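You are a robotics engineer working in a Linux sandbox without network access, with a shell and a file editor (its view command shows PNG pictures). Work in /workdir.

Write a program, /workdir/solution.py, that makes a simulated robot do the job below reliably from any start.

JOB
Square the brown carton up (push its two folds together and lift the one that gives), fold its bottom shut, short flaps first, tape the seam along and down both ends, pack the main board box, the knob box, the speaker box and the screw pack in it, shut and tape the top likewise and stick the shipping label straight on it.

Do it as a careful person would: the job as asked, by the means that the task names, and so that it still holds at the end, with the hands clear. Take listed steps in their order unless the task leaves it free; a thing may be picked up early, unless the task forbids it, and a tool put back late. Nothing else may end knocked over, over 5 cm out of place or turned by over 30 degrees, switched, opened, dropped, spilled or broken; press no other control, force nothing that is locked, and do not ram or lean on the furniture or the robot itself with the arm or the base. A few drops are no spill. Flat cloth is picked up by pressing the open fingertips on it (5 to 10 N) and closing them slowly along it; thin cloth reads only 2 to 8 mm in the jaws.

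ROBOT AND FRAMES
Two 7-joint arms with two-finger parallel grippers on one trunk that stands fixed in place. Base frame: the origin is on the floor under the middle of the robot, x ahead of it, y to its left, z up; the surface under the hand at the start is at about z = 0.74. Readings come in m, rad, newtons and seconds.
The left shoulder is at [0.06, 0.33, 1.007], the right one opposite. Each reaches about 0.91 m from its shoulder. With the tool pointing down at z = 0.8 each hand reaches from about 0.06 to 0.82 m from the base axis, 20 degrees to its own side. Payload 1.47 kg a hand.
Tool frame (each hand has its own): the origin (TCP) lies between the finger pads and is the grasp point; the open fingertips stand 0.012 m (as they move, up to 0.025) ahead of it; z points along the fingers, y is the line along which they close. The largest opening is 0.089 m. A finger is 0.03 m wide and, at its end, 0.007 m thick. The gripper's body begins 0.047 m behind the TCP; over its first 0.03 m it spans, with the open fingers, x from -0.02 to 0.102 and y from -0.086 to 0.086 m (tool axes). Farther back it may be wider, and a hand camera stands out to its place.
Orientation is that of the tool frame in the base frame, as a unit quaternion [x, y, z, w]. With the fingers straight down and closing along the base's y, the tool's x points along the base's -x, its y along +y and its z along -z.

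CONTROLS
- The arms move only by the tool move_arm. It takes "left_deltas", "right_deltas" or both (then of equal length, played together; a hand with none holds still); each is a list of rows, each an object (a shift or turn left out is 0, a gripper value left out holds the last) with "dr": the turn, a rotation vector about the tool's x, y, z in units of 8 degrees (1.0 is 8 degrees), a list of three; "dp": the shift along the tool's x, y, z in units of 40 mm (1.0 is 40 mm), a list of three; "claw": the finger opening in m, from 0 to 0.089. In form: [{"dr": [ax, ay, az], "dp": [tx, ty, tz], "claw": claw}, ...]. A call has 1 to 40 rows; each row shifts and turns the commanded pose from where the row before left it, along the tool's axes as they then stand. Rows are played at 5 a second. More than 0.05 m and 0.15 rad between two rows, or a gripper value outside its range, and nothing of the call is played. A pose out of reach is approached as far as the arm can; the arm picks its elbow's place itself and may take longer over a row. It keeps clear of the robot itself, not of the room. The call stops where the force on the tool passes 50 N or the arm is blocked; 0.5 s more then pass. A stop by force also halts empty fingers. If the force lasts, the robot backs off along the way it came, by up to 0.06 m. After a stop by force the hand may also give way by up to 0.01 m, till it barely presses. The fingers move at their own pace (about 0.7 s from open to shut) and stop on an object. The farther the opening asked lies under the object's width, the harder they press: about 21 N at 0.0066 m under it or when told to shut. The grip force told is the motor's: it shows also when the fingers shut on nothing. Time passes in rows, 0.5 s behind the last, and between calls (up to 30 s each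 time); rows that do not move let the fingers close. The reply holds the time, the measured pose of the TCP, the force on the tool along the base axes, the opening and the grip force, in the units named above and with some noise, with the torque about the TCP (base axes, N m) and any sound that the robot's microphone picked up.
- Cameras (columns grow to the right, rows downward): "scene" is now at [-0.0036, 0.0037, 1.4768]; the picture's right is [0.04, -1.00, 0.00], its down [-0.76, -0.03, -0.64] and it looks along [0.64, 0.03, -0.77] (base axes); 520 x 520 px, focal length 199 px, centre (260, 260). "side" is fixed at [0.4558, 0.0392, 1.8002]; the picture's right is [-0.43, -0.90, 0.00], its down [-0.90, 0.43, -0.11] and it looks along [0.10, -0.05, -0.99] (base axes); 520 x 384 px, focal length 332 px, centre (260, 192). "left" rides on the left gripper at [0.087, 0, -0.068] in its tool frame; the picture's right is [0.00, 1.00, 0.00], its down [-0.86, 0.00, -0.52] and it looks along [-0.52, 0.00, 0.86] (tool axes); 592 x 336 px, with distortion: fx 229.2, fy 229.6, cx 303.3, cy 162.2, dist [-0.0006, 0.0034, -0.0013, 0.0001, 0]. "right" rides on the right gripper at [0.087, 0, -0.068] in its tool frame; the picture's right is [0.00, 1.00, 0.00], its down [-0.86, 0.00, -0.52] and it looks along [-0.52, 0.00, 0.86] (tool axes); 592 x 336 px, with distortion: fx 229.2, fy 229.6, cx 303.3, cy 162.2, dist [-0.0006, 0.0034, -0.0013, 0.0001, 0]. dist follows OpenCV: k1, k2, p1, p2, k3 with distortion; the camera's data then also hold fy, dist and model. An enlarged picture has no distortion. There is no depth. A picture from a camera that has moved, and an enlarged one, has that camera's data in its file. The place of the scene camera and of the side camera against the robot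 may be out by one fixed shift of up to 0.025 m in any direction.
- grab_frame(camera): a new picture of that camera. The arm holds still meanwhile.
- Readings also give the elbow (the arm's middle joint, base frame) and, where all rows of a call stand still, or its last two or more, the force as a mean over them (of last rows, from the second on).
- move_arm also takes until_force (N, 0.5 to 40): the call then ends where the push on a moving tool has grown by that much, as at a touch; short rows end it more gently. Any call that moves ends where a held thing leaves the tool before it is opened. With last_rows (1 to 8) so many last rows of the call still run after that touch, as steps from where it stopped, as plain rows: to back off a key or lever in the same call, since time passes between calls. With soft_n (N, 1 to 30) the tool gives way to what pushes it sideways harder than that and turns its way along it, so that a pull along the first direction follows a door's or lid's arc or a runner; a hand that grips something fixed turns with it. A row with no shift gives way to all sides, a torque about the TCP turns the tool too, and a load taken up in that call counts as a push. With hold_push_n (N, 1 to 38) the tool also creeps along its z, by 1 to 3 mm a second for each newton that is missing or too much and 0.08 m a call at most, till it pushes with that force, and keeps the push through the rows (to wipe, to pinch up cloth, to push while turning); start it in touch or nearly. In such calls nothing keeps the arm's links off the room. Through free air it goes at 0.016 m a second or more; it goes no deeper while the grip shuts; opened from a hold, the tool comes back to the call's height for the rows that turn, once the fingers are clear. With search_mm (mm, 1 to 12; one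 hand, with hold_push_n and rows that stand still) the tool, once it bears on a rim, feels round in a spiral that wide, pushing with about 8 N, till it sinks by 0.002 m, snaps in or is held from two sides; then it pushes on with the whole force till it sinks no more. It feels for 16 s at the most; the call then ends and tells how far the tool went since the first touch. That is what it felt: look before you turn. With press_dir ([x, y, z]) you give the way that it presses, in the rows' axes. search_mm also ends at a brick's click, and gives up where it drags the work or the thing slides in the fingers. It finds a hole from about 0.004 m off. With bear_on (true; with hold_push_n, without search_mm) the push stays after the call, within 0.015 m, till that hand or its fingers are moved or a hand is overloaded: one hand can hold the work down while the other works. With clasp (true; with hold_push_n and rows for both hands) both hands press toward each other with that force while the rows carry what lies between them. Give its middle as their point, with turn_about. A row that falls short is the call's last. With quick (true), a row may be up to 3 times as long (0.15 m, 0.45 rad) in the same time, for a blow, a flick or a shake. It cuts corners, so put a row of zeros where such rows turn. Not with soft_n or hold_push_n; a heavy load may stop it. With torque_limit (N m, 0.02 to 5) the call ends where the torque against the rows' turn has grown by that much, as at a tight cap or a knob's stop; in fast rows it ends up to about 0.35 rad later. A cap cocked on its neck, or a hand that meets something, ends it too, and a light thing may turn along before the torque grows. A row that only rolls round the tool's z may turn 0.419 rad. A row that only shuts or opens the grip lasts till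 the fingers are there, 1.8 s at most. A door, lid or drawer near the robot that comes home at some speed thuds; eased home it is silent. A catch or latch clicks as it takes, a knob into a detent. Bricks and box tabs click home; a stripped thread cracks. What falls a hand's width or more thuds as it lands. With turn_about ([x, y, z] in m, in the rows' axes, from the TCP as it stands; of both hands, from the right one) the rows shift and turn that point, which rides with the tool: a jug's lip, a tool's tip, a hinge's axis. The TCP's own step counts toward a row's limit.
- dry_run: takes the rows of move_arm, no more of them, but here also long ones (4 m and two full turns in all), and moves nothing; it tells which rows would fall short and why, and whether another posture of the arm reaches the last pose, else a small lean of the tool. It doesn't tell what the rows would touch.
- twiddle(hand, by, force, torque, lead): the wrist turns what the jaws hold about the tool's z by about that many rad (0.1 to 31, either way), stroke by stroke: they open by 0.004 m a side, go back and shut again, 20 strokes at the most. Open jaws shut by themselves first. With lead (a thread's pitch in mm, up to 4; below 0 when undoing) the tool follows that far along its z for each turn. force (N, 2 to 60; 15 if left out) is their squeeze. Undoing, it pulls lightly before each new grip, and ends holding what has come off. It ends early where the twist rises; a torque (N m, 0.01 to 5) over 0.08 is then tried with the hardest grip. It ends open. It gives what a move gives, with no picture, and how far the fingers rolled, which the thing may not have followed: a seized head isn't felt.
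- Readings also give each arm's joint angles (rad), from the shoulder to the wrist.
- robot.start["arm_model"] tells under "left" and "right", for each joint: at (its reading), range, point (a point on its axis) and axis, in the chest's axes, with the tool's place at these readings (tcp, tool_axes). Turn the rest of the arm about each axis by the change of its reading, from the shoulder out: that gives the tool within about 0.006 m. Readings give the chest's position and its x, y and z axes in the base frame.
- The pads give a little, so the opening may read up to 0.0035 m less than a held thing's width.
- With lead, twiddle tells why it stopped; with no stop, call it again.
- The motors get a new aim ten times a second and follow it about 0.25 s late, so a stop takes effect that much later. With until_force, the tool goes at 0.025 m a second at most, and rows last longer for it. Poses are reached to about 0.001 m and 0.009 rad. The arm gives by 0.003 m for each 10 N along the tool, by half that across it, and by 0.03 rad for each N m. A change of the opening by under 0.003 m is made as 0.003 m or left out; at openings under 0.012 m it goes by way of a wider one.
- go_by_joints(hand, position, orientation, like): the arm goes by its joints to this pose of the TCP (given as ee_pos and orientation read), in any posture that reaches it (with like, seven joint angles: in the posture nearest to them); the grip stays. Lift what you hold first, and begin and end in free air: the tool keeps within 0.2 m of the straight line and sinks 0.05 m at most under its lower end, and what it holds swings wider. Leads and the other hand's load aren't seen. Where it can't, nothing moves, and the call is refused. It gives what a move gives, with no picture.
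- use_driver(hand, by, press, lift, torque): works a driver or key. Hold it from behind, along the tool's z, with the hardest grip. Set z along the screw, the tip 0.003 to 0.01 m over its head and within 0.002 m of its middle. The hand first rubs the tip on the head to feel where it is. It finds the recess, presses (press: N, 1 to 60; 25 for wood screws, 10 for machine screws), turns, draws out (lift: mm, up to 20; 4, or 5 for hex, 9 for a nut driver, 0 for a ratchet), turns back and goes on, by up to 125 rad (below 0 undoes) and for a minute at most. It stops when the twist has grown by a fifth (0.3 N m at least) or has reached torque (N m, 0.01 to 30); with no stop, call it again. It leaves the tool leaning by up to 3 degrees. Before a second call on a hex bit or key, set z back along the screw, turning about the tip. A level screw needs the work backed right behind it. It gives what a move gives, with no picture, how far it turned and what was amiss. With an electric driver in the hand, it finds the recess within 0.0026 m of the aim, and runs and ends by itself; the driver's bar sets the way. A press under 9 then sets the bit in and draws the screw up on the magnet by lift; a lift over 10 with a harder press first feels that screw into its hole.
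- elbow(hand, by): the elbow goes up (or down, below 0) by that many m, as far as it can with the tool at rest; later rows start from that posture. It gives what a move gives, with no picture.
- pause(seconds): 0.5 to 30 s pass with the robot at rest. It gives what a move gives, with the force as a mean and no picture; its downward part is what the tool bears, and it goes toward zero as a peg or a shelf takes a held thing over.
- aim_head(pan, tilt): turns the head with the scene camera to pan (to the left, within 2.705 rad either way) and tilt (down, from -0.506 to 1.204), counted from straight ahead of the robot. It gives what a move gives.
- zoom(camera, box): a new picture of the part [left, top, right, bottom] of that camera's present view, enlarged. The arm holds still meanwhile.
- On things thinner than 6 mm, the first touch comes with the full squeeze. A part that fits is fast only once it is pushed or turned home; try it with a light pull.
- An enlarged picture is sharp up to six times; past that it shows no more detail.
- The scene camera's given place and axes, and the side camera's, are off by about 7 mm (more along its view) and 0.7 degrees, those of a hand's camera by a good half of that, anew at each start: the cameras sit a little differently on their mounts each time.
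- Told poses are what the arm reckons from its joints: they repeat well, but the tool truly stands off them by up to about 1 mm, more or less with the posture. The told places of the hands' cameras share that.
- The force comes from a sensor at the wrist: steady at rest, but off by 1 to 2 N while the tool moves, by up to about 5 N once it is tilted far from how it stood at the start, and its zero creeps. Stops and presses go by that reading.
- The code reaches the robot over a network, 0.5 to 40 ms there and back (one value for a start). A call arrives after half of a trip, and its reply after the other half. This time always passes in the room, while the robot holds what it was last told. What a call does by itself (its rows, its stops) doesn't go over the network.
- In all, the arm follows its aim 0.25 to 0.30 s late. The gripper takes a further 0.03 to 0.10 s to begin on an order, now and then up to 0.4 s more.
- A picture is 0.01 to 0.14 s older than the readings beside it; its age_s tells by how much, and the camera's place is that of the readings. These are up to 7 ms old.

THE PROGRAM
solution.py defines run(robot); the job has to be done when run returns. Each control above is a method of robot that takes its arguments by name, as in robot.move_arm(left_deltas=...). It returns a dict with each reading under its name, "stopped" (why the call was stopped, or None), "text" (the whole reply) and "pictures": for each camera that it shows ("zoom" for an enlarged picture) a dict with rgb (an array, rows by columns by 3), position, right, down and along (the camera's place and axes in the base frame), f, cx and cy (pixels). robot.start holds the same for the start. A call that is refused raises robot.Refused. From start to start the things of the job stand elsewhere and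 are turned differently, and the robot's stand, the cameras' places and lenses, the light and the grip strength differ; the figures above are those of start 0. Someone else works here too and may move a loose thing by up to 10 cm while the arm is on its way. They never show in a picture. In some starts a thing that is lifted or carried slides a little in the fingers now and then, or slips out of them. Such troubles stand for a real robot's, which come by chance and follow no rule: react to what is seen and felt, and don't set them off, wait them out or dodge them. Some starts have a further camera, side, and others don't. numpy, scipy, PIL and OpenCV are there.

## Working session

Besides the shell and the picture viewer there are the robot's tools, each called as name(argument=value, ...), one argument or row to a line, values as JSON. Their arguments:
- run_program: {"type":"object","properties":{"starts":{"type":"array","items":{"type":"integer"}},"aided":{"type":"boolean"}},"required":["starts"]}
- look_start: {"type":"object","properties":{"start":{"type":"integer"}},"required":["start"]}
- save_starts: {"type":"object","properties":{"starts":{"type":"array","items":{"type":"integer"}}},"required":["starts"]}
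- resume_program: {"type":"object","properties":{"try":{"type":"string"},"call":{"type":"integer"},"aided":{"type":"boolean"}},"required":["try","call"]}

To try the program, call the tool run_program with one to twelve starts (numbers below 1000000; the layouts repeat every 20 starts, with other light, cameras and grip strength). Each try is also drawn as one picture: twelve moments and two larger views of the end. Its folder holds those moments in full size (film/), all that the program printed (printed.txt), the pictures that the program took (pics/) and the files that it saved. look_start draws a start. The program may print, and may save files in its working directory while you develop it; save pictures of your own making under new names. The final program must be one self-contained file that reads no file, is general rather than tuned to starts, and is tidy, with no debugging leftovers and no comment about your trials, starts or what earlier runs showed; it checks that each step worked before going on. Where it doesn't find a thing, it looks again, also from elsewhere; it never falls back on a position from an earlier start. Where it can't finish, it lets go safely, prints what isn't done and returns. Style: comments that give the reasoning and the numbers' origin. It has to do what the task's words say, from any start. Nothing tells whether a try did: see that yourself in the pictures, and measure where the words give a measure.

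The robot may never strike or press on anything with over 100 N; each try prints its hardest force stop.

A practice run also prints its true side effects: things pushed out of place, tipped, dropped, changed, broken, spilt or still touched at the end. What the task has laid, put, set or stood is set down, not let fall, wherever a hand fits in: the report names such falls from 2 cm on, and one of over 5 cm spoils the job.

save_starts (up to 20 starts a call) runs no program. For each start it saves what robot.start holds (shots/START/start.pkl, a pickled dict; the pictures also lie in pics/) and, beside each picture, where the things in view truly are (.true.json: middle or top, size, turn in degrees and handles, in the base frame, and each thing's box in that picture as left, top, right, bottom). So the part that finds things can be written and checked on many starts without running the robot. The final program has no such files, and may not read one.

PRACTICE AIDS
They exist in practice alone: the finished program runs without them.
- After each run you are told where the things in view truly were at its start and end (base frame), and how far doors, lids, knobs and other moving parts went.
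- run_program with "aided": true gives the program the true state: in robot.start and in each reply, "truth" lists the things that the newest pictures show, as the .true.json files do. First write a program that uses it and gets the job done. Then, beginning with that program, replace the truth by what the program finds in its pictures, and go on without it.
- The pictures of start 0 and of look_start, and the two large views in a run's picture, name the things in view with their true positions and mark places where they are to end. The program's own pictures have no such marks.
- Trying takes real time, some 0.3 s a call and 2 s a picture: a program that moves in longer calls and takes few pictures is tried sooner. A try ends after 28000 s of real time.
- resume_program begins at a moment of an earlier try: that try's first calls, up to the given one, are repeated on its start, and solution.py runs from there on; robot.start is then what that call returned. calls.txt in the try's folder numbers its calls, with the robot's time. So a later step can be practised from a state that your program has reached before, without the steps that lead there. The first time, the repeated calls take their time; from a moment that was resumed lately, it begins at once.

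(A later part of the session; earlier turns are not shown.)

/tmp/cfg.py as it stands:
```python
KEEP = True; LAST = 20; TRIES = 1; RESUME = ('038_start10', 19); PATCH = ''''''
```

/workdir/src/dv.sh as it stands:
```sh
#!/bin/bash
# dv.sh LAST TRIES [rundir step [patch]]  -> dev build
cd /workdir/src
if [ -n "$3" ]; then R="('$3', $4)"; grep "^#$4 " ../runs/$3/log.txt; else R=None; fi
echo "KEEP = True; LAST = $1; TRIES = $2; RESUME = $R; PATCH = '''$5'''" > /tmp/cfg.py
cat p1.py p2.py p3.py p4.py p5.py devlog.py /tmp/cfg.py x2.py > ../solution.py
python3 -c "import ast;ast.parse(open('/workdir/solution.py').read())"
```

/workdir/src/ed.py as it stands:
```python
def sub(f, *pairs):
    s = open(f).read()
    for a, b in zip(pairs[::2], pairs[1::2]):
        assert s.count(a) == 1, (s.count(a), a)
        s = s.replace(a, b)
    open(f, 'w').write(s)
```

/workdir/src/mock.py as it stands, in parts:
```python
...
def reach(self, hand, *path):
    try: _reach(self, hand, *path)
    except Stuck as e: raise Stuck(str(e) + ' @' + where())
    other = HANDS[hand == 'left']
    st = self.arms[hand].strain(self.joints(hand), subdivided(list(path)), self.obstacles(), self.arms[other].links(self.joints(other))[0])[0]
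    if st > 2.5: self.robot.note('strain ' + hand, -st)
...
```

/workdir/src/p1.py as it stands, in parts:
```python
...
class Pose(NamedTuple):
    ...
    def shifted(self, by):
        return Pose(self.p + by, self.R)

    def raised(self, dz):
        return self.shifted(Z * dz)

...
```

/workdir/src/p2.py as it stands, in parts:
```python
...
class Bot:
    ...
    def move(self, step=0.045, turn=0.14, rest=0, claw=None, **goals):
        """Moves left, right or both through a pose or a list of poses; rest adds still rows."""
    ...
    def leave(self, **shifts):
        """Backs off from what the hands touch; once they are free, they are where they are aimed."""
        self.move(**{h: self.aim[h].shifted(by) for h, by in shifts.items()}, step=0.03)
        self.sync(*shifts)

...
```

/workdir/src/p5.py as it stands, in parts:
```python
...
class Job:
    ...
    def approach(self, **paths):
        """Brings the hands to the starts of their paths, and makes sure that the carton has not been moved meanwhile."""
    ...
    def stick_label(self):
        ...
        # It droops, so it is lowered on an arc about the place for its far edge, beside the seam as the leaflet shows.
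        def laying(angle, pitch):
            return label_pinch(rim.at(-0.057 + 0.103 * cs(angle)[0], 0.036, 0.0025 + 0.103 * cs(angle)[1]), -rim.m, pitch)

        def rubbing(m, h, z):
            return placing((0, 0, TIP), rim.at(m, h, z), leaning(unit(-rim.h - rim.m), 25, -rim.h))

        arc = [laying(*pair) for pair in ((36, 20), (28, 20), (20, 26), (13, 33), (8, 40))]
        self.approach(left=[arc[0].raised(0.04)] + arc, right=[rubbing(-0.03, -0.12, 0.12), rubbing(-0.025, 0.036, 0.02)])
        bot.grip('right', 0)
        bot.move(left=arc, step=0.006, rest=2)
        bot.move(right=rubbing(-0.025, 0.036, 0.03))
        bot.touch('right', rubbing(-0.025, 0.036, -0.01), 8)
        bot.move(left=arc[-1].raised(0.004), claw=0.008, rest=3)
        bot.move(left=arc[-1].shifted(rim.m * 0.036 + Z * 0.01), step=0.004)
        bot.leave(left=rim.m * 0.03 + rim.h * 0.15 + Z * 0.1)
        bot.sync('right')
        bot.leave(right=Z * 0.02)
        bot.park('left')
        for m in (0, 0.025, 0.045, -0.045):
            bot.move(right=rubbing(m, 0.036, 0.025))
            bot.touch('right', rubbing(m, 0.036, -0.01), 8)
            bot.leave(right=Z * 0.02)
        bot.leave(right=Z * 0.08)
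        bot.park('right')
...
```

```bash
cd /workdir/src; cp p5.py p5_v1.py; python3 - <<'E'
from ed import sub
sub('p5.py',
"""        self.approach(left=[arc[0].raised(0.04)] + arc, right=[rubbing(-0.03, -0.12, 0.12), rubbing(-0.025, 0.036, 0.02)])
""",
"""        away = [arc[-1].shifted(rim.m * 0.036 + Z * 0.01), arc[-1].shifted(rim.m * 0.05 + rim.h * 0.15 + Z * 0.1)]
        bot.reach('left', arc[0].raised(0.04), *arc, *away)
        bot.reach('right', rubbing(-0.03, -0.12, 0.12), rubbing(-0.025, 0.036, 0.02))
""",
"""        bot.move(left=arc[-1].shifted(rim.m * 0.036 + Z * 0.01), step=0.004)
        bot.leave(left=rim.m * 0.03 + rim.h * 0.15 + Z * 0.1)
""",
"""        bot.move(left=away[0], step=0.004)
        bot.move(left=away[1], step=0.03)
""")
E
./dv.sh 30 1; pkill -f mock.py
```

```text
(no output)
```

run_program(
  starts=[1,2,6,8,9,12],
  aided=true,
)

```text
start 1: the program ran to its end; ended at 143 s after 79 calls; force stops 1, the hardest at 50 N; side effects: sk carton right is still touched; sk carton left is still touched; sk carton back is still touched; picture: runs/040_start1/film.png
truly, at the start (base frame, m): brown carton middle [0.566, -0.121, 0.742], turned -90.0 degrees; main board box middle [0.506, 0.11, 0.753], turned 9.0 degrees; brown carton inside top [0.524, -0.121, 0.833], turned -90.0 degrees; knob box middle [0.499, 0.247, 0.754], turned 131.0 degrees; speaker box middle [0.591, 0.06, 0.755], turned -120.0 degrees; screw pack middle [0.595, 0.273, 0.756], turned -153.0 degrees; shipping label middle [0.725, 0.14, 0.815], turned -62.0 degrees; brown carton left bottom flap middle [0.476, -0.096, 0.749], turned to 0.0 degrees (shut 90.0, open 0.0); brown carton front bottom flap middle [0.472, -0.121, 0.742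], turned to 0.0 degrees (shut 90.0, open 0.0); brown carton back bottom flap middle [0.473, -0.301, 0.752], turned to 0.0 degrees (shut 90.0, open 0.0); brown carton left wall middle [0.566, -0.096, 0.749], turned to 2.0 degrees (shut 90.0, open 0.0); brown carton back wall middle [0.567, -0.301, 0.752], turned to 178.0 degrees (shut 90.0, open 0.0); brown carton left top flap middle [0.656, -0.095, 0.749], turned to 0.0 degrees (shut 90.0, open 0.0); brown carton front top flap middle [0.66, -0.121, 0.742], turned to 0.0 degrees (shut 90.0, open 0.0); label feeder middle [0.748, 0.152, 0.777], turned -62.0 degrees; brown carton back top flap middle [0.661, -0.3, 0.752], turned to 0.0 degrees (shut 90.0, open 0.0)
truly, at the end (base frame, m): brown carton middle [0.567, -0.135, 0.743], turned -90.0 degrees; main board box middle [0.506, 0.11, 0.753], turned 9.0 degrees; brown carton inside top [0.525, -0.136, 0.834], turned -90.0 degrees; knob box middle [0.499, 0.247, 0.754], turned 131.0 degrees; speaker box middle [0.58, 0.179, 0.755], turned -90.0 degrees; screw pack middle [0.595, 0.273, 0.756], turned -153.0 degrees; shipping label middle [0.725, 0.14, 0.815], turned -62.0 degrees; brown carton left wall middle [0.567, -0.08, 0.813], turned to 47.5 degrees (shut 90.0, open 0.0); brown carton right wall middle [0.568, -0.313, 0.808], turned to 47.5 degrees (shut 90.0, open 0.0); brown carton left top flap middle [0.657, -0.08, 0.813], turned to 0.0 degrees (shut 90.0, open 0.0); brown carton left bottom flap middle [0.477, -0.08, 0.813], turned to 0.0 degrees (shut 90.0, open 0.0); brown carton back wall middle [0.567, -0.258, 0.878], turned to 132.5 degrees (shut 90.0, open 0.0); brown carton right top flap middle [0.658, -0.312, 0.808], turned to -0.0 degrees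 (shut 90.0, open 0.0); brown carton right bottom flap middle [0.478, -0.313, 0.808], turned to -0.0 degrees (shut 90.0, open 0.0); brown carton front top flap middle [0.661, -0.135, 0.743], turned to 0.0 degrees (shut 90.0, open 0.0); brown carton front bottom flap middle [0.473, -0.135, 0.743], turned to 0.2 degrees (shut 90.0, open 0.0)
truly, parts that move: brown carton left bottom flap turns from 90 (shut) to 0 (open) degrees: 0 at the start, 0 to 0 on the way, 0 at the end; brown carton front bottom flap turns from 90 (shut) to 0 (open) degrees: 0 at the start, 0 to 0.2 on the way, 0.2 at the end; brown carton back bottom flap turns from 90 (shut) to 0 (open) degrees: 0 at the start, 0 to 0 on the way, -0 at the end; brown carton left wall turns from 90 (shut) to 0 (open) degrees: 2 at the start, 2 to 47.5 on the way, 47.5 at the end; brown carton back wall turns from 90 (shut) to 0 (open) degrees: 178 at the start, 132.5 to 178 on the way, 132.5 at the end; brown carton left top flap turns from 90 (shut) to 0 (open) degrees: 0 at the start, 0 to 0 on the way, 0 at the end; brown carton front top flap turns from 90 (shut) to 0 (open) degrees: 0 at the start, 0 to 0 on the way, 0 at the end; brown carton back top flap turns from 90 (shut) to 0 (open) degrees: 0 at the start, 0 to 0 on the way, -0 at the end

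start 2: the program ran to its end; ended at 142 s after 79 calls; force stops 1, the hardest at 50 N; side effects: sk carton right is still touched; sk carton left is still touched; sk carton back is still touched; picture: runs/040_start2/film.png
truly, at the start (base frame, m): brown carton middle [0.475, -0.155, 0.742], turned -81.0 degrees; main board box middle [0.473, 0.063, 0.753], turned 20.0 degrees; brown carton inside top [0.433, -0.161, 0.833], turned -81.0 degrees; knob box middle [0.55, 0.209, 0.754], turned -59.0 degrees; speaker box middle [0.704, 0.267, 0.755], turned -123.0 degrees; screw pack middle [0.609, 0.072, 0.756], turned 85.0 degrees; shipping label middle [0.685, 0.14, 0.815], turned -90.0 degrees; brown carton left bottom flap middle [0.382, -0.143, 0.749], turned to 0.0 degrees (shut 90.0, open 0.0); brown carton front bottom flap middle [0.382, -0.169, 0.742], turned to 0.0 degrees (shut 90.0, open 0.0); brown carton left wall middle [0.471, -0.13, 0.749], turned to 2.0 degrees (shut 90.0, open 0.0); brown carton back bottom flap middle [0.409, -0.346, 0.752], turned to 0.0 degrees (shut 90.0, open 0.0); brown carton back wall middle [0.502, -0.332, 0.752], turned to 178.0 degrees (shut 90.0, open 0.0); brown carton left top flap middle [0.56, -0.116, 0.749], turned to 0.0 degrees (shut 90.0, open 0.0); brown carton front top flap middle [0.568, -0.141, 0.742], turned to 0.0 degrees (shut 90.0, open 0.0); brown carton back top flap middle [0.594, -0.319, 0.752], turned to 0.0 degrees (shut 90.0, open 0.0); label feeder middle [0.711, 0.14, 0.777], turned -90.0 degrees
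truly, at the end (base frame, m): brown carton middle [0.476, -0.168, 0.744], turned -81.0 degrees; main board box middle [0.44, 0.2, 0.753], turned 180.0 degrees; brown carton inside top [0.435, -0.174, 0.835], turned -81.0 degrees; knob box middle [0.55, 0.209, 0.754], turned -59.0 degrees; speaker box middle [0.704, 0.267, 0.755], turned -123.0 degrees; screw pack middle [0.609, 0.072, 0.756], turned 85.0 degrees; shipping label middle [0.685, 0.14, 0.815], turned -90.0 degrees; brown carton left wall middle [0.468, -0.115, 0.811], turned to 45.8 degrees (shut 90.0, open 0.0); brown carton left bottom flap middle [0.38, -0.129, 0.812], turned to -0.0 degrees (shut 90.0, open 0.0); brown carton right wall middle [0.504, -0.345, 0.81], turned to 45.8 degrees (shut 90.0, open 0.0); brown carton right bottom flap middle [0.415, -0.359, 0.81], turned to -0.0 degrees (shut 90.0, open 0.0); brown carton back wall middle [0.496, -0.291, 0.877], turned to 134.2 degrees (shut 90.0, open 0.0); brown carton front bottom flap middle [0.384, -0.183, 0.744], turned to 0.2 degrees (shut 90.0, open 0.0); brown carton back bottom flap middle [0.404, -0.306, 0.878], turned to -0.0 degrees (shut 90.0, open 0.0); brown carton left top flap middle [0.557, -0.101, 0.811], turned to -0.0 degrees (shut 90.0, open 0.0); brown carton right top flap middle [0.593, -0.331, 0.809], turned to -0.0 degrees (shut 90.0, open 0.0)
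truly, parts that move: brown carton left bottom flap turns from 90 (shut) to 0 (open) degrees: 0 at the start, 0 to 0 on the way, -0 at the end; brown carton front bottom flap turns from 90 (shut) to 0 (open) degrees: 0 at the start, 0 to 0.2 on the way, 0.2 at the end; brown carton left wall turns from 90 (shut) to 0 (open) degrees: 2 at the start, 2 to 45.8 on the way, 45.8 at the end; brown carton back bottom flap turns from 90 (shut) to 0 (open) degrees: 0 at the start, 0 to 0 on the way, -0 at the end; brown carton back wall turns from 90 (shut) to 0 (open) degrees: 178 at the start, 134.2 to 178 on the way, 134.2 at the end; brown carton left top flap turns from 90 (shut) to 0 (open) degrees: 0 at the start, 0 to 0 on the way, -0 at the end; brown carton front top flap turns from 90 (shut) to 0 (open) degrees: 0 at the start, 0 to 0.2 on the way, 0.2 at the end; brown carton back top flap turns from 90 (shut) to 0 (open) degrees: 0 at the start, 0 to 0 on the way, -0 at the end

start 6: the program ran to its end; ended at 130 s after 63 calls; force stops 0; side effects: none; picture: runs/040_start6/film.png
truly, at the start (base frame, m): brown carton middle [0.565, -0.2, 0.742], turned -90.0 degrees; main board box middle [0.556, 0.012, 0.753], turned -115.0 degrees; brown carton inside top [0.523, -0.2, 0.833], turned -90.0 degrees; knob box middle [0.413, -0.016, 0.754], turned 176.0 degrees; speaker box middle [0.653, 0.169, 0.755], turned 11.0 degrees; screw pack middle [0.578, 0.17, 0.756], turned 109.0 degrees; shipping label middle [0.685, 0.04, 0.815], turned -90.0 degrees; brown carton left bottom flap middle [0.475, -0.175, 0.749], turned to 0.0 degrees (shut 90.0, open 0.0); brown carton front bottom flap middle [0.471, -0.2, 0.742], turned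 to 0.0 degrees (shut 90.0, open 0.0); brown carton back bottom flap middle [0.471, -0.38, 0.752], turned to 0.0 degrees (shut 90.0, open 0.0); brown carton left wall middle [0.565, -0.175, 0.749], turned to 2.0 degrees (shut 90.0, open 0.0); brown carton back wall middle [0.565, -0.38, 0.752], turned to 178.0 degrees (shut 90.0, open 0.0); brown carton left top flap middle [0.655, -0.175, 0.749], turned to 0.0 degrees (shut 90.0, open 0.0); brown carton front top flap middle [0.659, -0.2, 0.742], turned to 0.0 degrees (shut 90.0, open 0.0)
truly, at the end (base frame, m): brown carton middle [0.565, -0.2, 0.742], turned -90.0 degrees; main board box middle [0.5, 0.199, 0.753], turned 0.0 degrees; brown carton inside top [0.523, -0.2, 0.833], turned -90.0 degrees; knob box middle [0.413, -0.016, 0.754], turned 176.0 degrees; speaker box middle [0.653, 0.169, 0.755], turned 11.0 degrees; screw pack middle [0.578, 0.17, 0.756], turned 109.0 degrees; shipping label middle [0.685, 0.04, 0.815], turned -90.0 degrees; brown carton left bottom flap middle [0.475, -0.175, 0.749], turned to 0.0 degrees (shut 90.0, open 0.0); brown carton front bottom flap middle [0.471, -0.2, 0.742], turned to 0.0 degrees (shut 90.0, open 0.0); brown carton left wall middle [0.565, -0.175, 0.749], turned to 2.0 degrees (shut 90.0, open 0.0); brown carton left top flap middle [0.655, -0.175, 0.749], turned to 0.0 degrees (shut 90.0, open 0.0); label feeder middle [0.711, 0.04, 0.777], turned -90.0 degrees; brown carton front top flap middle [0.659, -0.2, 0.742], turned to 0.0 degrees (shut 90.0, open 0.0); brown carton back bottom flap middle [0.471, -0.38, 0.752], turned to 0.0 degrees (shut 90.0, open 0.0); brown carton back wall middle [0.565, -0.38, 0.752], turned to 178.0 degrees (shut 90.0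, open 0.0); blue tape gun middle [0.589, -0.626, 0.769], turned 10.0 degrees
truly, parts that move: brown carton left bottom flap turns from 90 (shut) to 0 (open) degrees: 0 at the start, 0 to 0 on the way, 0 at the end; brown carton front bottom flap turns from 90 (shut) to 0 (open) degrees: 0 at the start, 0 to 0 on the way, 0 at the end; brown carton back bottom flap turns from 90 (shut) to 0 (open) degrees: 0 at the start, 0 to 0 on the way, 0 at the end; brown carton left wall turns from 90 (shut) to 0 (open) degrees: 2 at the start, 2 to 2 on the way, 2 at the end; brown carton back wall turns from 90 (shut) to 0 (open) degrees: 178 at the start, 178 to 178 on the way, 178 at the end; brown carton left top flap turns from 90 (shut) to 0 (open) degrees: 0 at the start, 0 to 0 on the way, 0 at the end; brown carton front top flap turns from 90 (shut) to 0 (open) degrees: 0 at the start, 0 to 0 on the way, 0 at the end; brown carton right bottom flap turns from 90 (shut) to 0 (open) degrees: -0 at the start, -0 to -0 on the way, -0 at the end

start 8: the program ran to its end; ended at 489 s after 240 calls; force stops 0; side effects: none; picture: runs/040_start8/film.png
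truly, at the start (base frame, m): brown carton middle [0.526, -0.094, 0.742], turned -97.0 degrees; main board box middle [0.436, 0.13, 0.753], turned 7.0 degrees; brown carton inside top [0.484, -0.089, 0.833], turned -97.0 degrees; knob box middle [0.428, 0.34, 0.754], turned 98.0 degrees; speaker box middle [0.54, 0.244, 0.755], turned -107.0 degrees; screw pack middle [0.524, 0.374, 0.756], turned -34.0 degrees; shipping label middle [0.669, 0.197, 0.815], turned -72.0 degrees; brown carton left bottom flap middle [0.44, -0.058, 0.749], turned to 0.0 degrees (shut 90.0, open 0.0); brown carton front bottom flap middle [0.433, -0.083, 0.742], turned to 0.0 degrees (shut 90.0, open 0.0); brown carton left wall middle [0.529, -0.069, 0.749], turned to 2.0 degrees (shut 90.0, open 0.0); brown carton back bottom flap middle [0.411, -0.261, 0.752], turned to 0.0 degrees (shut 90.0, open 0.0); brown carton back wall middle [0.505, -0.272, 0.752], turned to 178.0 degrees (shut 90.0, open 0.0); label feeder middle [0.693, 0.204, 0.777], turned -72.0 degrees; brown carton left top flap middle [0.619, -0.08, 0.749], turned to 0.0 degrees (shut 90.0, open 0.0); brown carton front top flap middle [0.619, -0.105, 0.742], turned to 0.0 degrees (shut 90.0, open 0.0); brown carton back top flap middle [0.598, -0.284, 0.752], turned to 0.0 degrees (shut 90.0, open 0.0)
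truly, at the end (base frame, m): brown carton middle [0.378, -0.138, 0.79], turned 90.0 degrees; main board box middle [0.519, 0.079, 0.753], turned 5.0 degrees; brown carton inside top [0.47, -0.138, 0.748], turned 90.0 degrees; knob box middle [0.428, 0.34, 0.754], turned 98.0 degrees; speaker box middle [0.54, 0.244, 0.755], turned -107.0 degrees; screw pack middle [0.524, 0.374, 0.756], turned -34.0 degrees; shipping label middle [0.669, 0.197, 0.815], turned -72.0 degrees; brown carton right wall middle [0.47, -0.021, 0.79], turned to 89.8 degrees (shut 90.0, open 0.0); brown carton right top flap middle [0.469, -0.021, 0.88], turned to 0.0 degrees (shut 90.0, open 0.0); brown carton right bottom flap middle [0.47, -0.066, 0.746], turned to 89.8 degrees (shut 90.0, open 0.0); brown carton front bottom flap middle [0.424, -0.138, 0.742], turned to 90.0 degrees (shut 90.0, open 0.0); label feeder middle [0.693, 0.204, 0.777], turned -72.0 degrees; brown carton front top flap middle [0.378, -0.138, 0.884], turned to 0.1 degrees (shut 90.0, open 0.0); brown carton back bottom flap middle [0.516, -0.137, 0.742], turned to 89.9 degrees (shut 90.0, open 0.0); brown carton back wall middle [0.562, -0.137, 0.79], turned to 90.2 degrees (shut 90.0, open 0.0); brown carton back top flap middle [0.561, -0.137, 0.884], turned to -0.1 degrees (shut 90.0, open 0.0)
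truly, parts that move: brown carton left bottom flap turns from 90 (shut) to 0 (open) degrees: 0 at the start, 0 to 110.4 on the way, 89.8 at the end; brown carton front bottom flap turns from 90 (shut) to 0 (open) degrees: 0 at the start, -0.3 to 90.3 on the way, 90 at the end; brown carton left wall turns from 90 (shut) to 0 (open) degrees: 2 at the start, 2 to 135 on the way, 89.8 at the end; brown carton back bottom flap turns from 90 (shut) to 0 (open) degrees: 0 at the start, 0 to 90.3 on the way, 89.9 at the end; brown carton back wall turns from 90 (shut) to 0 (open) degrees: 178 at the start, 45 to 178 on the way, 90.2 at the end; brown carton left top flap turns from 90 (shut) to 0 (open) degrees: 0 at the start, 0 to 0 on the way, -0 at the end; brown carton front top flap turns from 90 (shut) to 0 (open) degrees: 0 at the start, 0 to 3.2 on the way, 0.1 at the end; brown carton back top flap turns from 90 (shut) to 0 (open) degrees: 0 at the start, -2.3 to 0.7 on the way, -0.1 at the end

start 9: the program ran to its end; ended at 1036 s after 494 calls; force stops 0; side effects: none; picture: runs/040_start9/film.png
truly, at the start (base frame, m): brown carton middle [0.461, -0.155, 0.742], turned -74.0 degrees; main board box middle [0.414, 0.068, 0.753], turned -162.0 degrees; brown carton inside top [0.42, -0.167, 0.833], turned -74.0 degrees; knob box middle [0.395, 0.207, 0.754], turned 44.0 degrees; speaker box middle [0.507, 0.119, 0.755], turned 10.0 degrees; screw pack middle [0.62, 0.224, 0.756], turned 134.0 degrees; shipping label middle [0.644, 0.073, 0.815], turned -115.0 degrees; brown carton left bottom flap middle [0.367, -0.156, 0.749], turned to 0.0 degrees (shut 90.0, open 0.0); brown carton front bottom flap middle [0.371,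 -0.181, 0.742], turned to 0.0 degrees (shut 90.0, open 0.0); brown carton left wall middle [0.454, -0.131, 0.749], turned to 2.0 degrees (shut 90.0, open 0.0); brown carton back bottom flap middle [0.42, -0.354, 0.752], turned to 0.0 degrees (shut 90.0, open 0.0); brown carton back wall middle [0.511, -0.328, 0.752], turned to 178.0 degrees (shut 90.0, open 0.0); brown carton left top flap middle [0.54, -0.106, 0.749], turned to 0.0 degrees (shut 90.0, open 0.0); label feeder middle [0.668, 0.062, 0.777], turned -115.0 degrees; brown carton front top flap middle [0.551, -0.129, 0.742], turned to 0.0 degrees (shut 90.0, open 0.0); brown carton back top flap middle [0.601, -0.302, 0.752], turned to 0.0 degrees (shut 90.0, open 0.0)
truly, at the end (base frame, m): brown carton middle [0.517, -0.244, 0.79], turned -178.0 degrees; main board box middle [0.565, -0.209, 0.76], turned 91.0 degrees; brown carton inside top [0.514, -0.152, 0.748], turned -178.0 degrees; knob box middle [0.46, -0.217, 0.761], turned 91.0 degrees; speaker box middle [0.549, -0.138, 0.762], turned -179.0 degrees; screw pack middle [0.475, -0.137, 0.764], turned 112.0 degrees; shipping label middle [0.644, 0.073, 0.815], turned -115.0 degrees; label feeder middle [0.668, 0.062, 0.777], turned -115.0 degrees; brown carton back wall middle [0.506, -0.061, 0.79], turned to 91.7 degrees (shut 90.0, open 0.0); brown carton back top flap middle [0.508, -0.106, 0.838], turned to 90.2 degrees (shut 90.0, open 0.0); brown carton back bottom flap middle [0.508, -0.106, 0.742], turned to 90.0 degrees (shut 90.0, open 0.0); brown carton left top flap middle [0.583, -0.151, 0.834], turned to 90.0 degrees (shut 90.0, open 0.0); brown carton left wall middle [0.629, -0.148, 0.79], turned to 88.3 degrees (shut 90.0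, open 0.0); brown carton left bottom flap middle [0.583, -0.151, 0.745], turned to 89.8 degrees (shut 90.0, open 0.0); brown carton right top flap middle [0.441, -0.153, 0.834], turned to 90.0 degrees (shut 90.0, open 0.0); brown carton front top flap middle [0.516, -0.198, 0.838], turned to 90.2 degrees (shut 90.0, open 0.0)
truly, parts that move: brown carton left bottom flap turns from 90 (shut) to 0 (open) degrees: 0 at the start, 0 to 111.5 on the way, 89.8 at the end; brown carton front bottom flap turns from 90 (shut) to 0 (open) degrees: 0 at the start, -0.1 to 90.3 on the way, 90 at the end; brown carton left wall turns from 90 (shut) to 0 (open) degrees: 2 at the start, 2 to 135 on the way, 88.3 at the end; brown carton back bottom flap turns from 90 (shut) to 0 (open) degrees: 0 at the start, 0 to 90.3 on the way, 90 at the end; brown carton back wall turns from 90 (shut) to 0 (open) degrees: 178 at the start, 45 to 178 on the way, 91.7 at the end; brown carton left top flap turns from 90 (shut) to 0 (open) degrees: 0 at the start, 0 to 111.7 on the way, 90 at the end; brown carton front top flap turns from 90 (shut) to 0 (open) degrees: 0 at the start, -0.3 to 90.3 on the way, 90.2 at the end; brown carton back top flap turns from 90 (shut) to 0 (open) degrees: 0 at the start, -2.3 to 90.3 on the way, 90.2 at the end

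start 12: the program ran to its end; ended at 364 s after 173 calls; force stops 0; side effects: sk carton back bottom is still touched; sk carton front bottom is still touched; picture: runs/040_start12/film.png
truly, at the start (base frame, m): brown carton middle [0.456, -0.193, 0.742], turned -77.0 degrees; main board box middle [0.404, 0.038, 0.753], turned -105.0 degrees; brown carton inside top [0.415, -0.202, 0.833], turned -77.0 degrees; knob box middle [0.621, 0.226, 0.754], turned 86.0 degrees; speaker box middle [0.513, 0.136, 0.755], turned -59.0 degrees; screw pack middle [0.419, 0.142, 0.756], turned -115.0 degrees; shipping label middle [0.618, 0.055, 0.815], turned -93.0 degrees; label feeder middle [0.644, 0.054, 0.777], turned -93.0 degrees; brown carton left bottom flap middle [0.363, -0.188, 0.749], turned to 0.0 degrees (shut 90.0, open 0.0); brown carton left wall middle [0.45, -0.169, 0.749], turned to 2.0 degrees (shut 90.0, open 0.0); brown carton front bottom flap middle [0.364, -0.214, 0.742], turned to 0.0 degrees (shut 90.0, open 0.0); brown carton left top flap middle [0.538, -0.149, 0.749], turned to 0.0 degrees (shut 90.0, open 0.0); brown carton back bottom flap middle [0.404, -0.389, 0.752], turned to 0.0 degrees (shut 90.0, open 0.0); brown carton back wall middle [0.495, -0.369, 0.752], turned to 178.0 degrees (shut 90.0, open 0.0); brown carton front top flap middle [0.547, -0.172, 0.742], turned to 0.0 degrees (shut 90.0, open 0.0); brown carton back top flap middle [0.587, -0.348, 0.752], turned to 0.0 degrees (shut 90.0, open 0.0)
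truly, at the end (base frame, m): brown carton middle [0.498, -0.247, 0.879], turned 0.0 degrees; main board box middle [0.496, 0.22, 0.753], turned -90.0 degrees; brown carton inside top [0.498, -0.155, 0.921], turned 0.0 degrees; knob box middle [0.621, 0.226, 0.754], turned 86.0 degrees; speaker box middle [0.513, 0.136, 0.755], turned -59.0 degrees; screw pack middle [0.419, 0.142, 0.756], turned -115.0 degrees; shipping label middle [0.618, 0.055, 0.815], turned -93.0 degrees; brown carton left bottom flap middle [0.429, -0.156, 0.923], turned to 90.0 degrees (shut 90.0, open 0.0); brown carton left wall middle [0.384, -0.155, 0.879], turned to 88.3 degrees (shut 90.0, open 0.0); brown carton front bottom flap middle [0.498, -0.201, 0.927], turned to 90.3 degrees (shut 90.0, open 0.0); brown carton back bottom flap middle [0.503, -0.109, 0.927], turned to 90.3 degrees (shut 90.0, open 0.0); brown carton back wall middle [0.503, -0.063, 0.879], turned to 91.7 degrees (shut 90.0, open 0.0); brown carton left top flap middle [0.384, -0.155, 0.789], turned to -0.0 degrees (shut 90.0, open 0.0); brown carton front top flap middle [0.498, -0.245, 0.785], turned to 2.0 degrees (shut 90.0, open 0.0); brown carton back top flap middle [0.503, -0.063, 0.785], turned to -0.6 degrees (shut 90.0, open 0.0); label feeder middle [0.644, 0.054, 0.777], turned -93.0 degrees
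truly, parts that move: brown carton left bottom flap turns from 90 (shut) to 0 (open) degrees: 0 at the start, 0 to 109.4 on the way, 90 at the end; brown carton left wall turns from 90 (shut) to 0 (open) degrees: 2 at the start, 2 to 135 on the way, 88.3 at the end; brown carton front bottom flap turns from 90 (shut) to 0 (open) degrees: 0 at the start, 0 to 90.3 on the way, 90.3 at the end; brown carton left top flap turns from 90 (shut) to 0 (open) degrees: 0 at the start, 0 to 0 on the way, -0 at the end; brown carton back bottom flap turns from 90 (shut) to 0 (open) degrees: 0 at the start, -0.1 to 90.3 on the way, 90.3 at the end; brown carton back wall turns from 90 (shut) to 0 (open) degrees: 178 at the start, 45 to 178 on the way, 91.7 at the end; brown carton front top flap turns from 90 (shut) to 0 (open) degrees: 0 at the start, 0 to 2 on the way, 2 at the end; brown carton back top flap turns from 90 (shut) to 0 (open) degrees: 0 at the start, -1.4 to 0.9 on the way, -0.6 at the end
```

```bash
cd /workdir/runs; for s in 1 2 6 8 9 12; do echo "=== $s"; grep -B6 -A3 "TROUBLE\|Traceback" 040_start$s/log.txt | cut -c1-260; tail -1 040_start$s/log.txt | cut -c1-200; done
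```

```text
=== 1
  look 66 speaker box scene [0.58  0.18  0.745] 1.00 err -0.4 0.7 0.7 
  look 66 speaker box scene [0.58  0.18  0.745] 1.00 err -0.4 0.7 0.7 
  look 68 screw pack scene [ 0.595  0.275 -1.134] 1.00 err 0.3 2.2 1.9 
  look 68 screw pack scene [ 0.595  0.275 -1.134] 1.00 err 0.3 2.2 1.9 
  look 69 gun scene [ 0.685 -0.523  8.558] 0.97  
   !! call 79 move_arm ['stopped in row 10 (right hand): the force on the tool passed its limit at 50 N (the readings are from after the stop); the command']
TROUBLE call 79 a move ended early: stopped in row 10 (right hand): the force on the tool passed its limit at 50 N (the readings are from after the stop); the commanded pose is now the measured one run/square_up/move
GAVE UP
END call 79 t=143 cpu=50 ([0.567, -0.135, 0.743], -90.0, 0) bbf=-0.0 btf=-0.0 bw=132.5 fbf=0.2 ftf=0.0 lbf=0.0 ltf=0.0 lw=47.5 rbf=-0.0
END call 79 t=143 cpu=50 ([0.567, -0.135, 0.743], -90.0, 0) bbf=-0.0 btf=-0.0 bw=132.5 fbf=0.2 ftf=0.0 lbf=0.0 ltf=0.0 lw=47.5 rbf=-0.0
=== 2
  look 66 speaker box scene [  0.701   0.274 -32.992] 1.00 err -2.9 6.8 0.0 
  look 66 speaker box scene [  0.701   0.274 -32.992] 1.00 err -2.9 6.8 0.0 
  look 68 screw pack scene [   0.609    0.077 -105.992] 1.00 err -0.2 4.5 4.0 
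  look 68 screw pack scene [   0.609    0.077 -105.992] 1.00 err -0.2 4.5 4.0 
  look 69 gun scene [ 0.591 -0.579 16.623] 0.97 err 3.0 1.0 0.6 
   !! call 79 move_arm ['stopped in row 10 (left hand): the force on the tool passed its limit at 50 N (the readings are from after the stop); the commande']
TROUBLE call 79 a move ended early: stopped in row 10 (left hand): the force on the tool passed its limit at 50 N (the readings are from after the stop); the commanded pose is now the measured one run/square_up/move
GAVE UP
END call 79 t=142 cpu=48 ([0.476, -0.168, 0.744], -81.0, 0) bbf=-0.0 btf=-0.0 bw=134.2 fbf=0.2 ftf=0.2 lbf=-0.0 ltf=0.0 lw=45.8
END call 79 t=142 cpu=48 ([0.476, -0.168, 0.744], -81.0, 0) bbf=-0.0 btf=-0.0 bw=134.2 fbf=0.2 ftf=0.2 lbf=-0.0 ltf=0.0 lw=45.8
=== 6
#1 make room: call 38 t=44 cpu=17
  look 39 carton scene [ 0.568 -0.2   89.109] 1.00 err 3.2 0.2 -0.9 ([0.565, -0.2, 0.742], -90.0, 0) bbf=0.0 bw=178.0 rbf=-0.0
  look 40 main board box scene [  0.561   0.013 -25.862] 1.00 err 5.1 1.0 -0.9 
  look 45 main board box left [  0.557   0.013 -25.925] 1.00 err 1.0 0.6 -0.9 
  look 56 knob box scene [  0.417  -0.014 -95.145] 1.00 err 3.6 2.3 -1.1 
  look 61 knob box left [  0.414  -0.015 -95.198] 1.00 err 0.8 0.5 -1.2 
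TROUBLE call 63 the fingers met something at the knob box run/make_room/move_aside/take/expect
GAVE UP
END call 63 t=130 cpu=53 ([0.565, -0.2, 0.742], -90.0, 0) bbf=0.0 bw=178.0 fbf=0.0 ftf=0.0 lbf=0.0 ltf=0.0 lw=2.0
END call 63 t=130 cpu=53 ([0.565, -0.2, 0.742], -90.0, 0) bbf=0.0 bw=178.0 fbf=0.0 ftf=0.0 lbf=0.0 ltf=0.0 lw=2.0
=== 8
   joints 224 right [ 0.8 -0.1 -0.5  2.1 -0.1  1.2  0.2] t=460
  look 232 carton scene [ 0.469 -0.138 90.889] 0.98 err -1.0 -0.5 0.9 ([0.378, -0.138, 0.79], 90.0, 90) btf=-0.1 fbf=90.0 ftf=0.1 lbf=89.8 ltf=-0.0 lw=89.8 rbf=89.8 rtf=0.0 rw=89.8
#11 pack the main board box: call 232 t=475 cpu=59
  look 234 carton scene [ 0.469 -0.139 90.918] 0.98 err -1.1 -0.9 0.9 ([0.378, -0.138, 0.79], 90.0, 90) ftf=0.1 ltf=-0.0 lw=89.8
  look 235 main board box scene [  0.431   0.129 -82.708] 1.00 err -5.1 -0.7 0.3 
  look 240 main board box left NONE 0.00  
TROUBLE call 240 the main board box is not where it was run/<lambda>/pack/take/expect
GAVE UP
END call 240 t=489 cpu=62 ([0.378, -0.138, 0.79], 90.0, 90) bbf=89.9 btf=-0.1 bw=90.2 fbf=90.0 ftf=0.1 lbf=89.8 ltf=-0.0 lw=89.8
END call 240 t=489 cpu=62 ([0.378, -0.138, 0.79], 90.0, 90) bbf=89.9 btf=-0.1 bw=90.2 fbf=90.0 ftf=0.1 lbf=89.8 ltf=-0.0 lw=89.8
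=== 9
#20 stick the label on: call 486 t=1024 cpu=110
  look 487 carton scene [  0.512  -0.152 181.397] 0.95 err -2.3 0.1 -0.6 ([0.517, -0.244, 0.79], -178.0, 90) ftf=90.2 rtf=90.0 rw=88.3
  look 488 label scene [  0.649   0.073 -25.289] 1.00 err 5.1 0.5 -0.3 
  look 491 label left [  0.647   0.074 -25.107] 0.85 err 3.0 0.6 -0.1 
   joints 492 left [ 0.5  0.2 -0.1  2.7 -0.1 -0.9 -1.5] t=1034
  NOT STANDING 494 label
TROUBLE call 494 the label has been moved run/stick_label/expect
GAVE UP
END call 494 t=1036 cpu=113 ([0.517, -0.244, 0.79], -178.0, 90) bbf=90.0 btf=90.2 bw=91.7 fbf=90.0 ftf=90.2 lbf=89.8 ltf=90.0 lw=88.3
END call 494 t=1036 cpu=113 ([0.517, -0.244, 0.79], -178.0, 90) bbf=90.0 btf=90.2 bw=91.7 fbf=90.0 ftf=90.2 lbf=89.8 ltf=90.0 lw=88.3
=== 12
  look 154 gun scene [ 0.601 -0.575  3.532] 0.97  
   joints 155 left [ 0.3  0.7  1.   1.1 -0.5  1.6 -2. ] t=333
seam -0.005596551724137977
  look 160 carton scene [  0.499  -0.154 179.665] 0.77 err 1.3 1.1 -0.3 ([0.498, -0.247, 0.879], 0.0, 90) bbf=90.3 btf=-0.2 bw=91.7 fbf=90.3 ftf=1.7 lbf=90.0 ltf=-0.0 lw=88.3
  look 165 gun right [ 0.599 -0.574  3.521] 0.85 err -1.3 -0.2 0.5 
   !! call 170 move_arm ['heard: thud', 'stopped in row 4 (right hand): the held thing left the tool; the commanded pose is now the measured one']
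TROUBLE call 173 the gun slipped out of the fingers run/tape/run_gun/check_hold
GAVE UP
END call 173 t=364 cpu=64 ([0.498, -0.247, 0.879], 0.0, 90) bbf=90.3 btf=-0.6 bw=91.7 fbf=90.3 ftf=2.0 lbf=90.0 ltf=-0.0 lw=88.3
END call 173 t=364 cpu=64 ([0.498, -0.247, 0.879], 0.0, 90) bbf=90.3 btf=-0.6 bw=91.7 fbf=90.3 ftf=2.0 lbf=90.0 ltf=-0.0 lw=88.3
```

```bash
cd /workdir/runs; for s in 1 2 6 8 9 12; do echo "=== $s"; ls -l --time-style=full-iso 040_start$s/ | awk '{print $7, $9}' | sort | sed -n '2,3p;$p'; ls -l --time-style=full-iso 040_start$s/job*.pkl | awk '{printf "%s ", substr($7,1,8)}'; echo; grep "^#" 040_start$s/log.txt | awk -F: '{printf "%s |", $2}'; echo; done; tail -12 040_start1/calls.txt | cut -c1-200
```

```text
=== 1
00:00:00.000000000 calls.txt
00:00:00.000000000 film.png
14:15:05.332662741 film
14:09:40 14:11:24 14:13:24 
 call 0 t=0 cpu=1 | call 38 t=46 cpu=17 | call 61 t=104 cpu=42 |
=== 2
00:00:00.000000000 calls.txt
00:00:00.000000000 film.png
14:15:15.764662741 film
14:09:40 14:11:26 14:13:30 
 call 0 t=0 cpu=1 | call 38 t=43 cpu=16 | call 61 t=100 cpu=40 |
=== 6
00:00:00.000000000 calls.txt
00:00:00.000000000 film.png
14:14:22.752662741 film
14:09:40 14:11:23 
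 call 0 t=0 cpu=1 | call 38 t=44 cpu=17 |
=== 8
00:00:00.000000000 calls.txt
00:00:00.000000000 film.png
14:25:31.696662741 film
14:10:29 14:12:18 14:12:41 14:14:39 14:15:39 14:16:28 14:17:32 14:18:07 14:19:00 14:23:10 14:24:08 14:24:44 
 call 0 t=0 cpu=1 | call 38 t=42 cpu=17 | call 46 t=42 cpu=24 | call 70 t=121 cpu=32 | call 89 t=155 cpu=36 | call 98 t=183 cpu=38 | call 116 t=220 cpu=39 | call 127 t=241 cpu=42 | call 138 t=274 cpu=43 | call 202 t=407 cpu=51 | call 220 t=449 cpu=55 | call 232 t=475 cpu=59 |
=== 9
00:00:00.000000000 calls.txt
00:00:00.000000000 film.png
14:40:14.640662741 film
14:10:31 14:12:17 14:14:34 14:16:27 14:17:25 14:18:12 14:19:16 14:19:53 14:20:46 14:24:40 14:26:00 14:26:42 14:28:08 14:29:40 14:30:44 14:32:05 14:33:04 14:34:10 14:34:39 14:35:18 14:39:26 
 call 0 t=0 cpu=2 | call 38 t=43 cpu=16 | call 76 t=131 cpu=44 | call 100 t=194 cpu=52 | call 118 t=226 cpu=55 | call 127 t=255 cpu=56 | call 145 t=293 cpu=59 | call 156 t=315 cpu=61 | call 167 t=348 cpu=63 | call 233 t=486 cpu=69 | call 252 t=530 cpu=73 | call 264 t=556 cpu=78 | call 292 t=611 cpu=82 | call 320 t=666 cpu=86 | call 345 t=711 cpu=91 | call 370 t=759 cpu=96 | call 379 t=790 cpu=97 | call 397 t=830 cpu=99 | call 408 t=852 cpu=102 | call 419 t=885 cpu=104 | call 486 t=1024 cpu=110 |
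=== 12
00:00:00.000000000 calls.txt
00:00:00.000000000 film.png
14:22:01.128662741 film
14:09:40 14:11:28 14:13:28 14:15:31 14:16:32 14:17:24 14:18:30 14:19:08 14:20:06 
 call 0 t=0 cpu=1 | call 38 t=44 cpu=17 | call 61 t=98 cpu=41 | call 85 t=167 cpu=49 | call 102 t=200 cpu=52 | call 111 t=227 cpu=54 | call 129 t=267 cpu=56 | call 140 t=289 cpu=59 | call 151 t=322 cpu=60 |
68 111.1 s zoom
69 111.6 s zoom
70 117.6 s move_arm
71 120.3 s move_arm
72 120.3 s zoom
73 122.7 s move_arm
74 126.8 s move_arm
75 130.8 s move_arm
76 131.6 s move_arm
77 134.0 s move_arm
78 140.6 s move_arm
79 143.1 s move_arm
```

View /workdir/runs/040_start1/film.png

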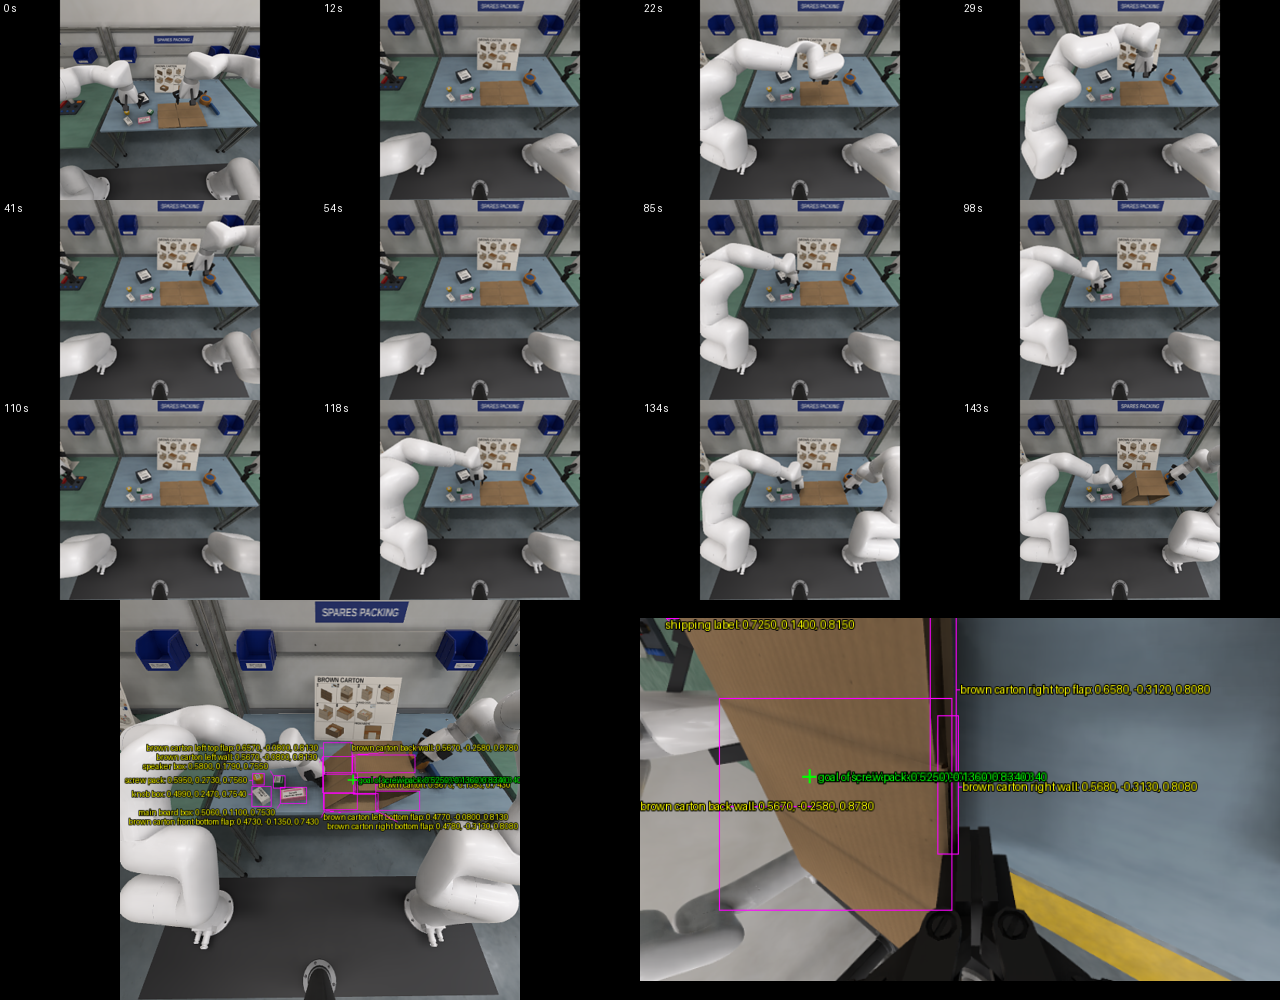

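```bash
cd /workdir/runs; for s in 1 2 6 8 9 12; do echo "=== $s"; grep "calibrate\|^lean\|^squeeze" 040_start$s/log.txt | cut -c1-260; awk '/^#2/{f=1} /^#3/{f=0} f' 040_start$s/log.txt | grep "carton\|joints" | cut -c1-150; done; ls 040_start1 040_start1/film 040_start1/pics | head -80
```

```text
=== 1
  calibrate [[0.0024, 0.0234, 0.0002, 0.0038, 0.0038, -0.0], [0.0023, -0.0036, -0.0037, 0.0049, -0.002, -0.0007], [-0.0027, -0.0015, 0.0022, -0.0004, 0.0026, -0.0016]] 0.00016964998312614716
#2 square the carton up: call 61 t=104 cpu=42
  look 62 carton scene [ 0.567 -0.121 90.257] 1.00 err 1.4 -0.1 0.3 ([0.566, -0.121, 0.742], -90.0, 0) bbf=0.0 bw=178.0 rbf=-0.0
=== 2
  calibrate [[0.0187, 0.0204, 0.0019, 0.0062, 0.0038, -0.0133], [0.0003, -0.0032, -0.0003, -0.001, 0.0027, -0.0096], [0.0005, -0.0015, 0.004, -0.0048, 0.0002, -0.0014]] 8.527931298297643e-05
#2 square the carton up: call 61 t=100 cpu=40
  look 62 carton scene [ 0.474 -0.154 99.194] 1.00 err -0.9 1.0 0.2 ([0.475, -0.155, 0.742], -81.0, 0) bbf=0.0 btf=0.0 bw=178.0
=== 6
  calibrate [[-0.0207, 0.016, 0.0111, 0.0065, 0.0084, 0.0168], [-0.0004, -0.0019, 0.0036, -0.002, -0.0002, 0.0156], [-0.0017, -0.0032, -0.0081, 0.0039, -0.0065, 0.012]] 0.00013169832592169927
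=== 8
  calibrate [[0.0171, 0.0154, 0.01, 0.0148, -0.0036, -0.0181], [-0.0003, 0.001, -0.0083, 0.001, -0.001, -0.0017], [-0.0019, 0.0014, 0.0066, -0.0032, 0.0099, -0.0093]] 0.00022436361638564786
lean 4.133796470394687
squeeze -0.007 8.521672064211508
squeeze -0.005 7.663759615144427
#2 square the carton up: call 46 t=42 cpu=24
  look 47 carton scene [ 0.525 -0.094 83.56 ] 1.00 err -0.5 0.1 0.6 ([0.526, -0.094, 0.742], -97.0, 0) bbf=0.0 bw=178.0 rbf=-0.0
  look 68 carton scene [ 0.511 -0.236 84.475] 0.90 err 0.4 -1.3 0.5 ([0.511, -0.235, 0.742], -96.0, 0) fbf=0.1 ftf=0.2 lbf=-0.0 ltf=-0.0 lw=93.5 rbf=-
=== 9
  calibrate [[-0.0182, 0.0035, 0.0144, 0.0054, 0.003, 0.0081], [-0.0017, 0.0004, -0.0012, -0.0005, -0.0052, 0.0104], [-0.0017, 0.0032, 0.0003, -0.0066, -0.0036, 0.0021]] 0.00021057046005178645
lean 3.6632792931757425
squeeze -0.005 7.740253025621159
squeeze -0.007 8.873847789646373
#2 square the carton up: call 76 t=131 cpu=44
  look 77 carton scene [  0.462  -0.155 105.547] 1.00 err 1.1 0.3 -0.5 ([0.461, -0.155, 0.742], -74.0, 0) bbf=0.0 bw=178.0
  look 98 carton scene [  0.501  -0.292 105.993] 0.83 err 2.0 -1.0 -0.0 ([0.499, -0.291, 0.742], -74.0, 0) btf=0.0 bw=86.5 fbf=0.2 ftf=0.5 lbf=-0.0 lt
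  look 487 carton scene [  0.512  -0.152 181.397] 0.95 err -2.3 0.1 -0.6 ([0.517, -0.244, 0.79], -178.0, 90) ftf=90.2 rtf=90.0 rw=88.3
   joints 492 left [ 0.5  0.2 -0.1  2.7 -0.1 -0.9 -1.5] t=1034
=== 12
  calibrate [[-0.0063, 0.0124, 0.0069, -0.0079, -0.0135, -0.0056], [0.0049, 0.0039, -0.0112, -0.0025, 0.0003, -0.003], [0.0002, -0.0014, 0.0026, -0.0048, -0.001, 0.0045]] 0.00020701470725449325
lean 4.023824267271992
squeeze -0.005 7.916881229102319
#2 square the carton up: call 61 t=98 cpu=41
  look 62 carton scene [  0.456  -0.193 102.823] 1.00 err 0.5 -0.2 -0.2 ([0.456, -0.193, 0.742], -77.0, 0) bbf=0.0 btf=0.0 bw=178.0 fbf=0.0
  look 83 carton scene [  0.488  -0.332 102.089] 0.93 err 2.2 -1.1 0.1 ([0.486, -0.331, 0.742], -78.0, 0) bbf=0.0 bw=86.5 fbf=0.1 ftf=0.8 lbf=-0.0 ltf
040_start1:
calls.txt
film
film.png
job00.pkl
job01.pkl
job02.pkl
log.txt
pics
printed.txt
solution.py
v005.pkl
v006.pkl
v007.pkl
v008.pkl
v009.pkl
v012.pkl
v015.pkl
v019.pkl
v022.pkl
v024.pkl
v025.pkl
v026.pkl
v027.pkl
v028.pkl
v029.pkl
v030.pkl
v031.pkl
v032.pkl
v033.pkl
v034.pkl
v035.pkl
v036.pkl
v037.pkl
v038.pkl
v039.pkl
v040.pkl
v041.pkl
v042.pkl
v043.pkl
v048.pkl
v059.pkl
v060.pkl
v061.pkl
v062.pkl
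v063.pkl
v064.pkl
v065.pkl
v066.pkl
v067.pkl
v068.pkl
v069.pkl
v072.pkl

040_start1/film:
00_0s.png
01_12s.png
02_22s.png
03_29s.png
04_41s.png
05_54s.png
06_85s.png
07_98s.png
08_110s.png
09_118s.png
10_134s.png
11_143s.png

040_start1/pics:
000_left.json
000_left.png
000_right.json
000_right.png
000_scene.json
000_scene.png
000_side.json
000_side.png
006_scene.json
006_scene.png
007_zoom.json
```

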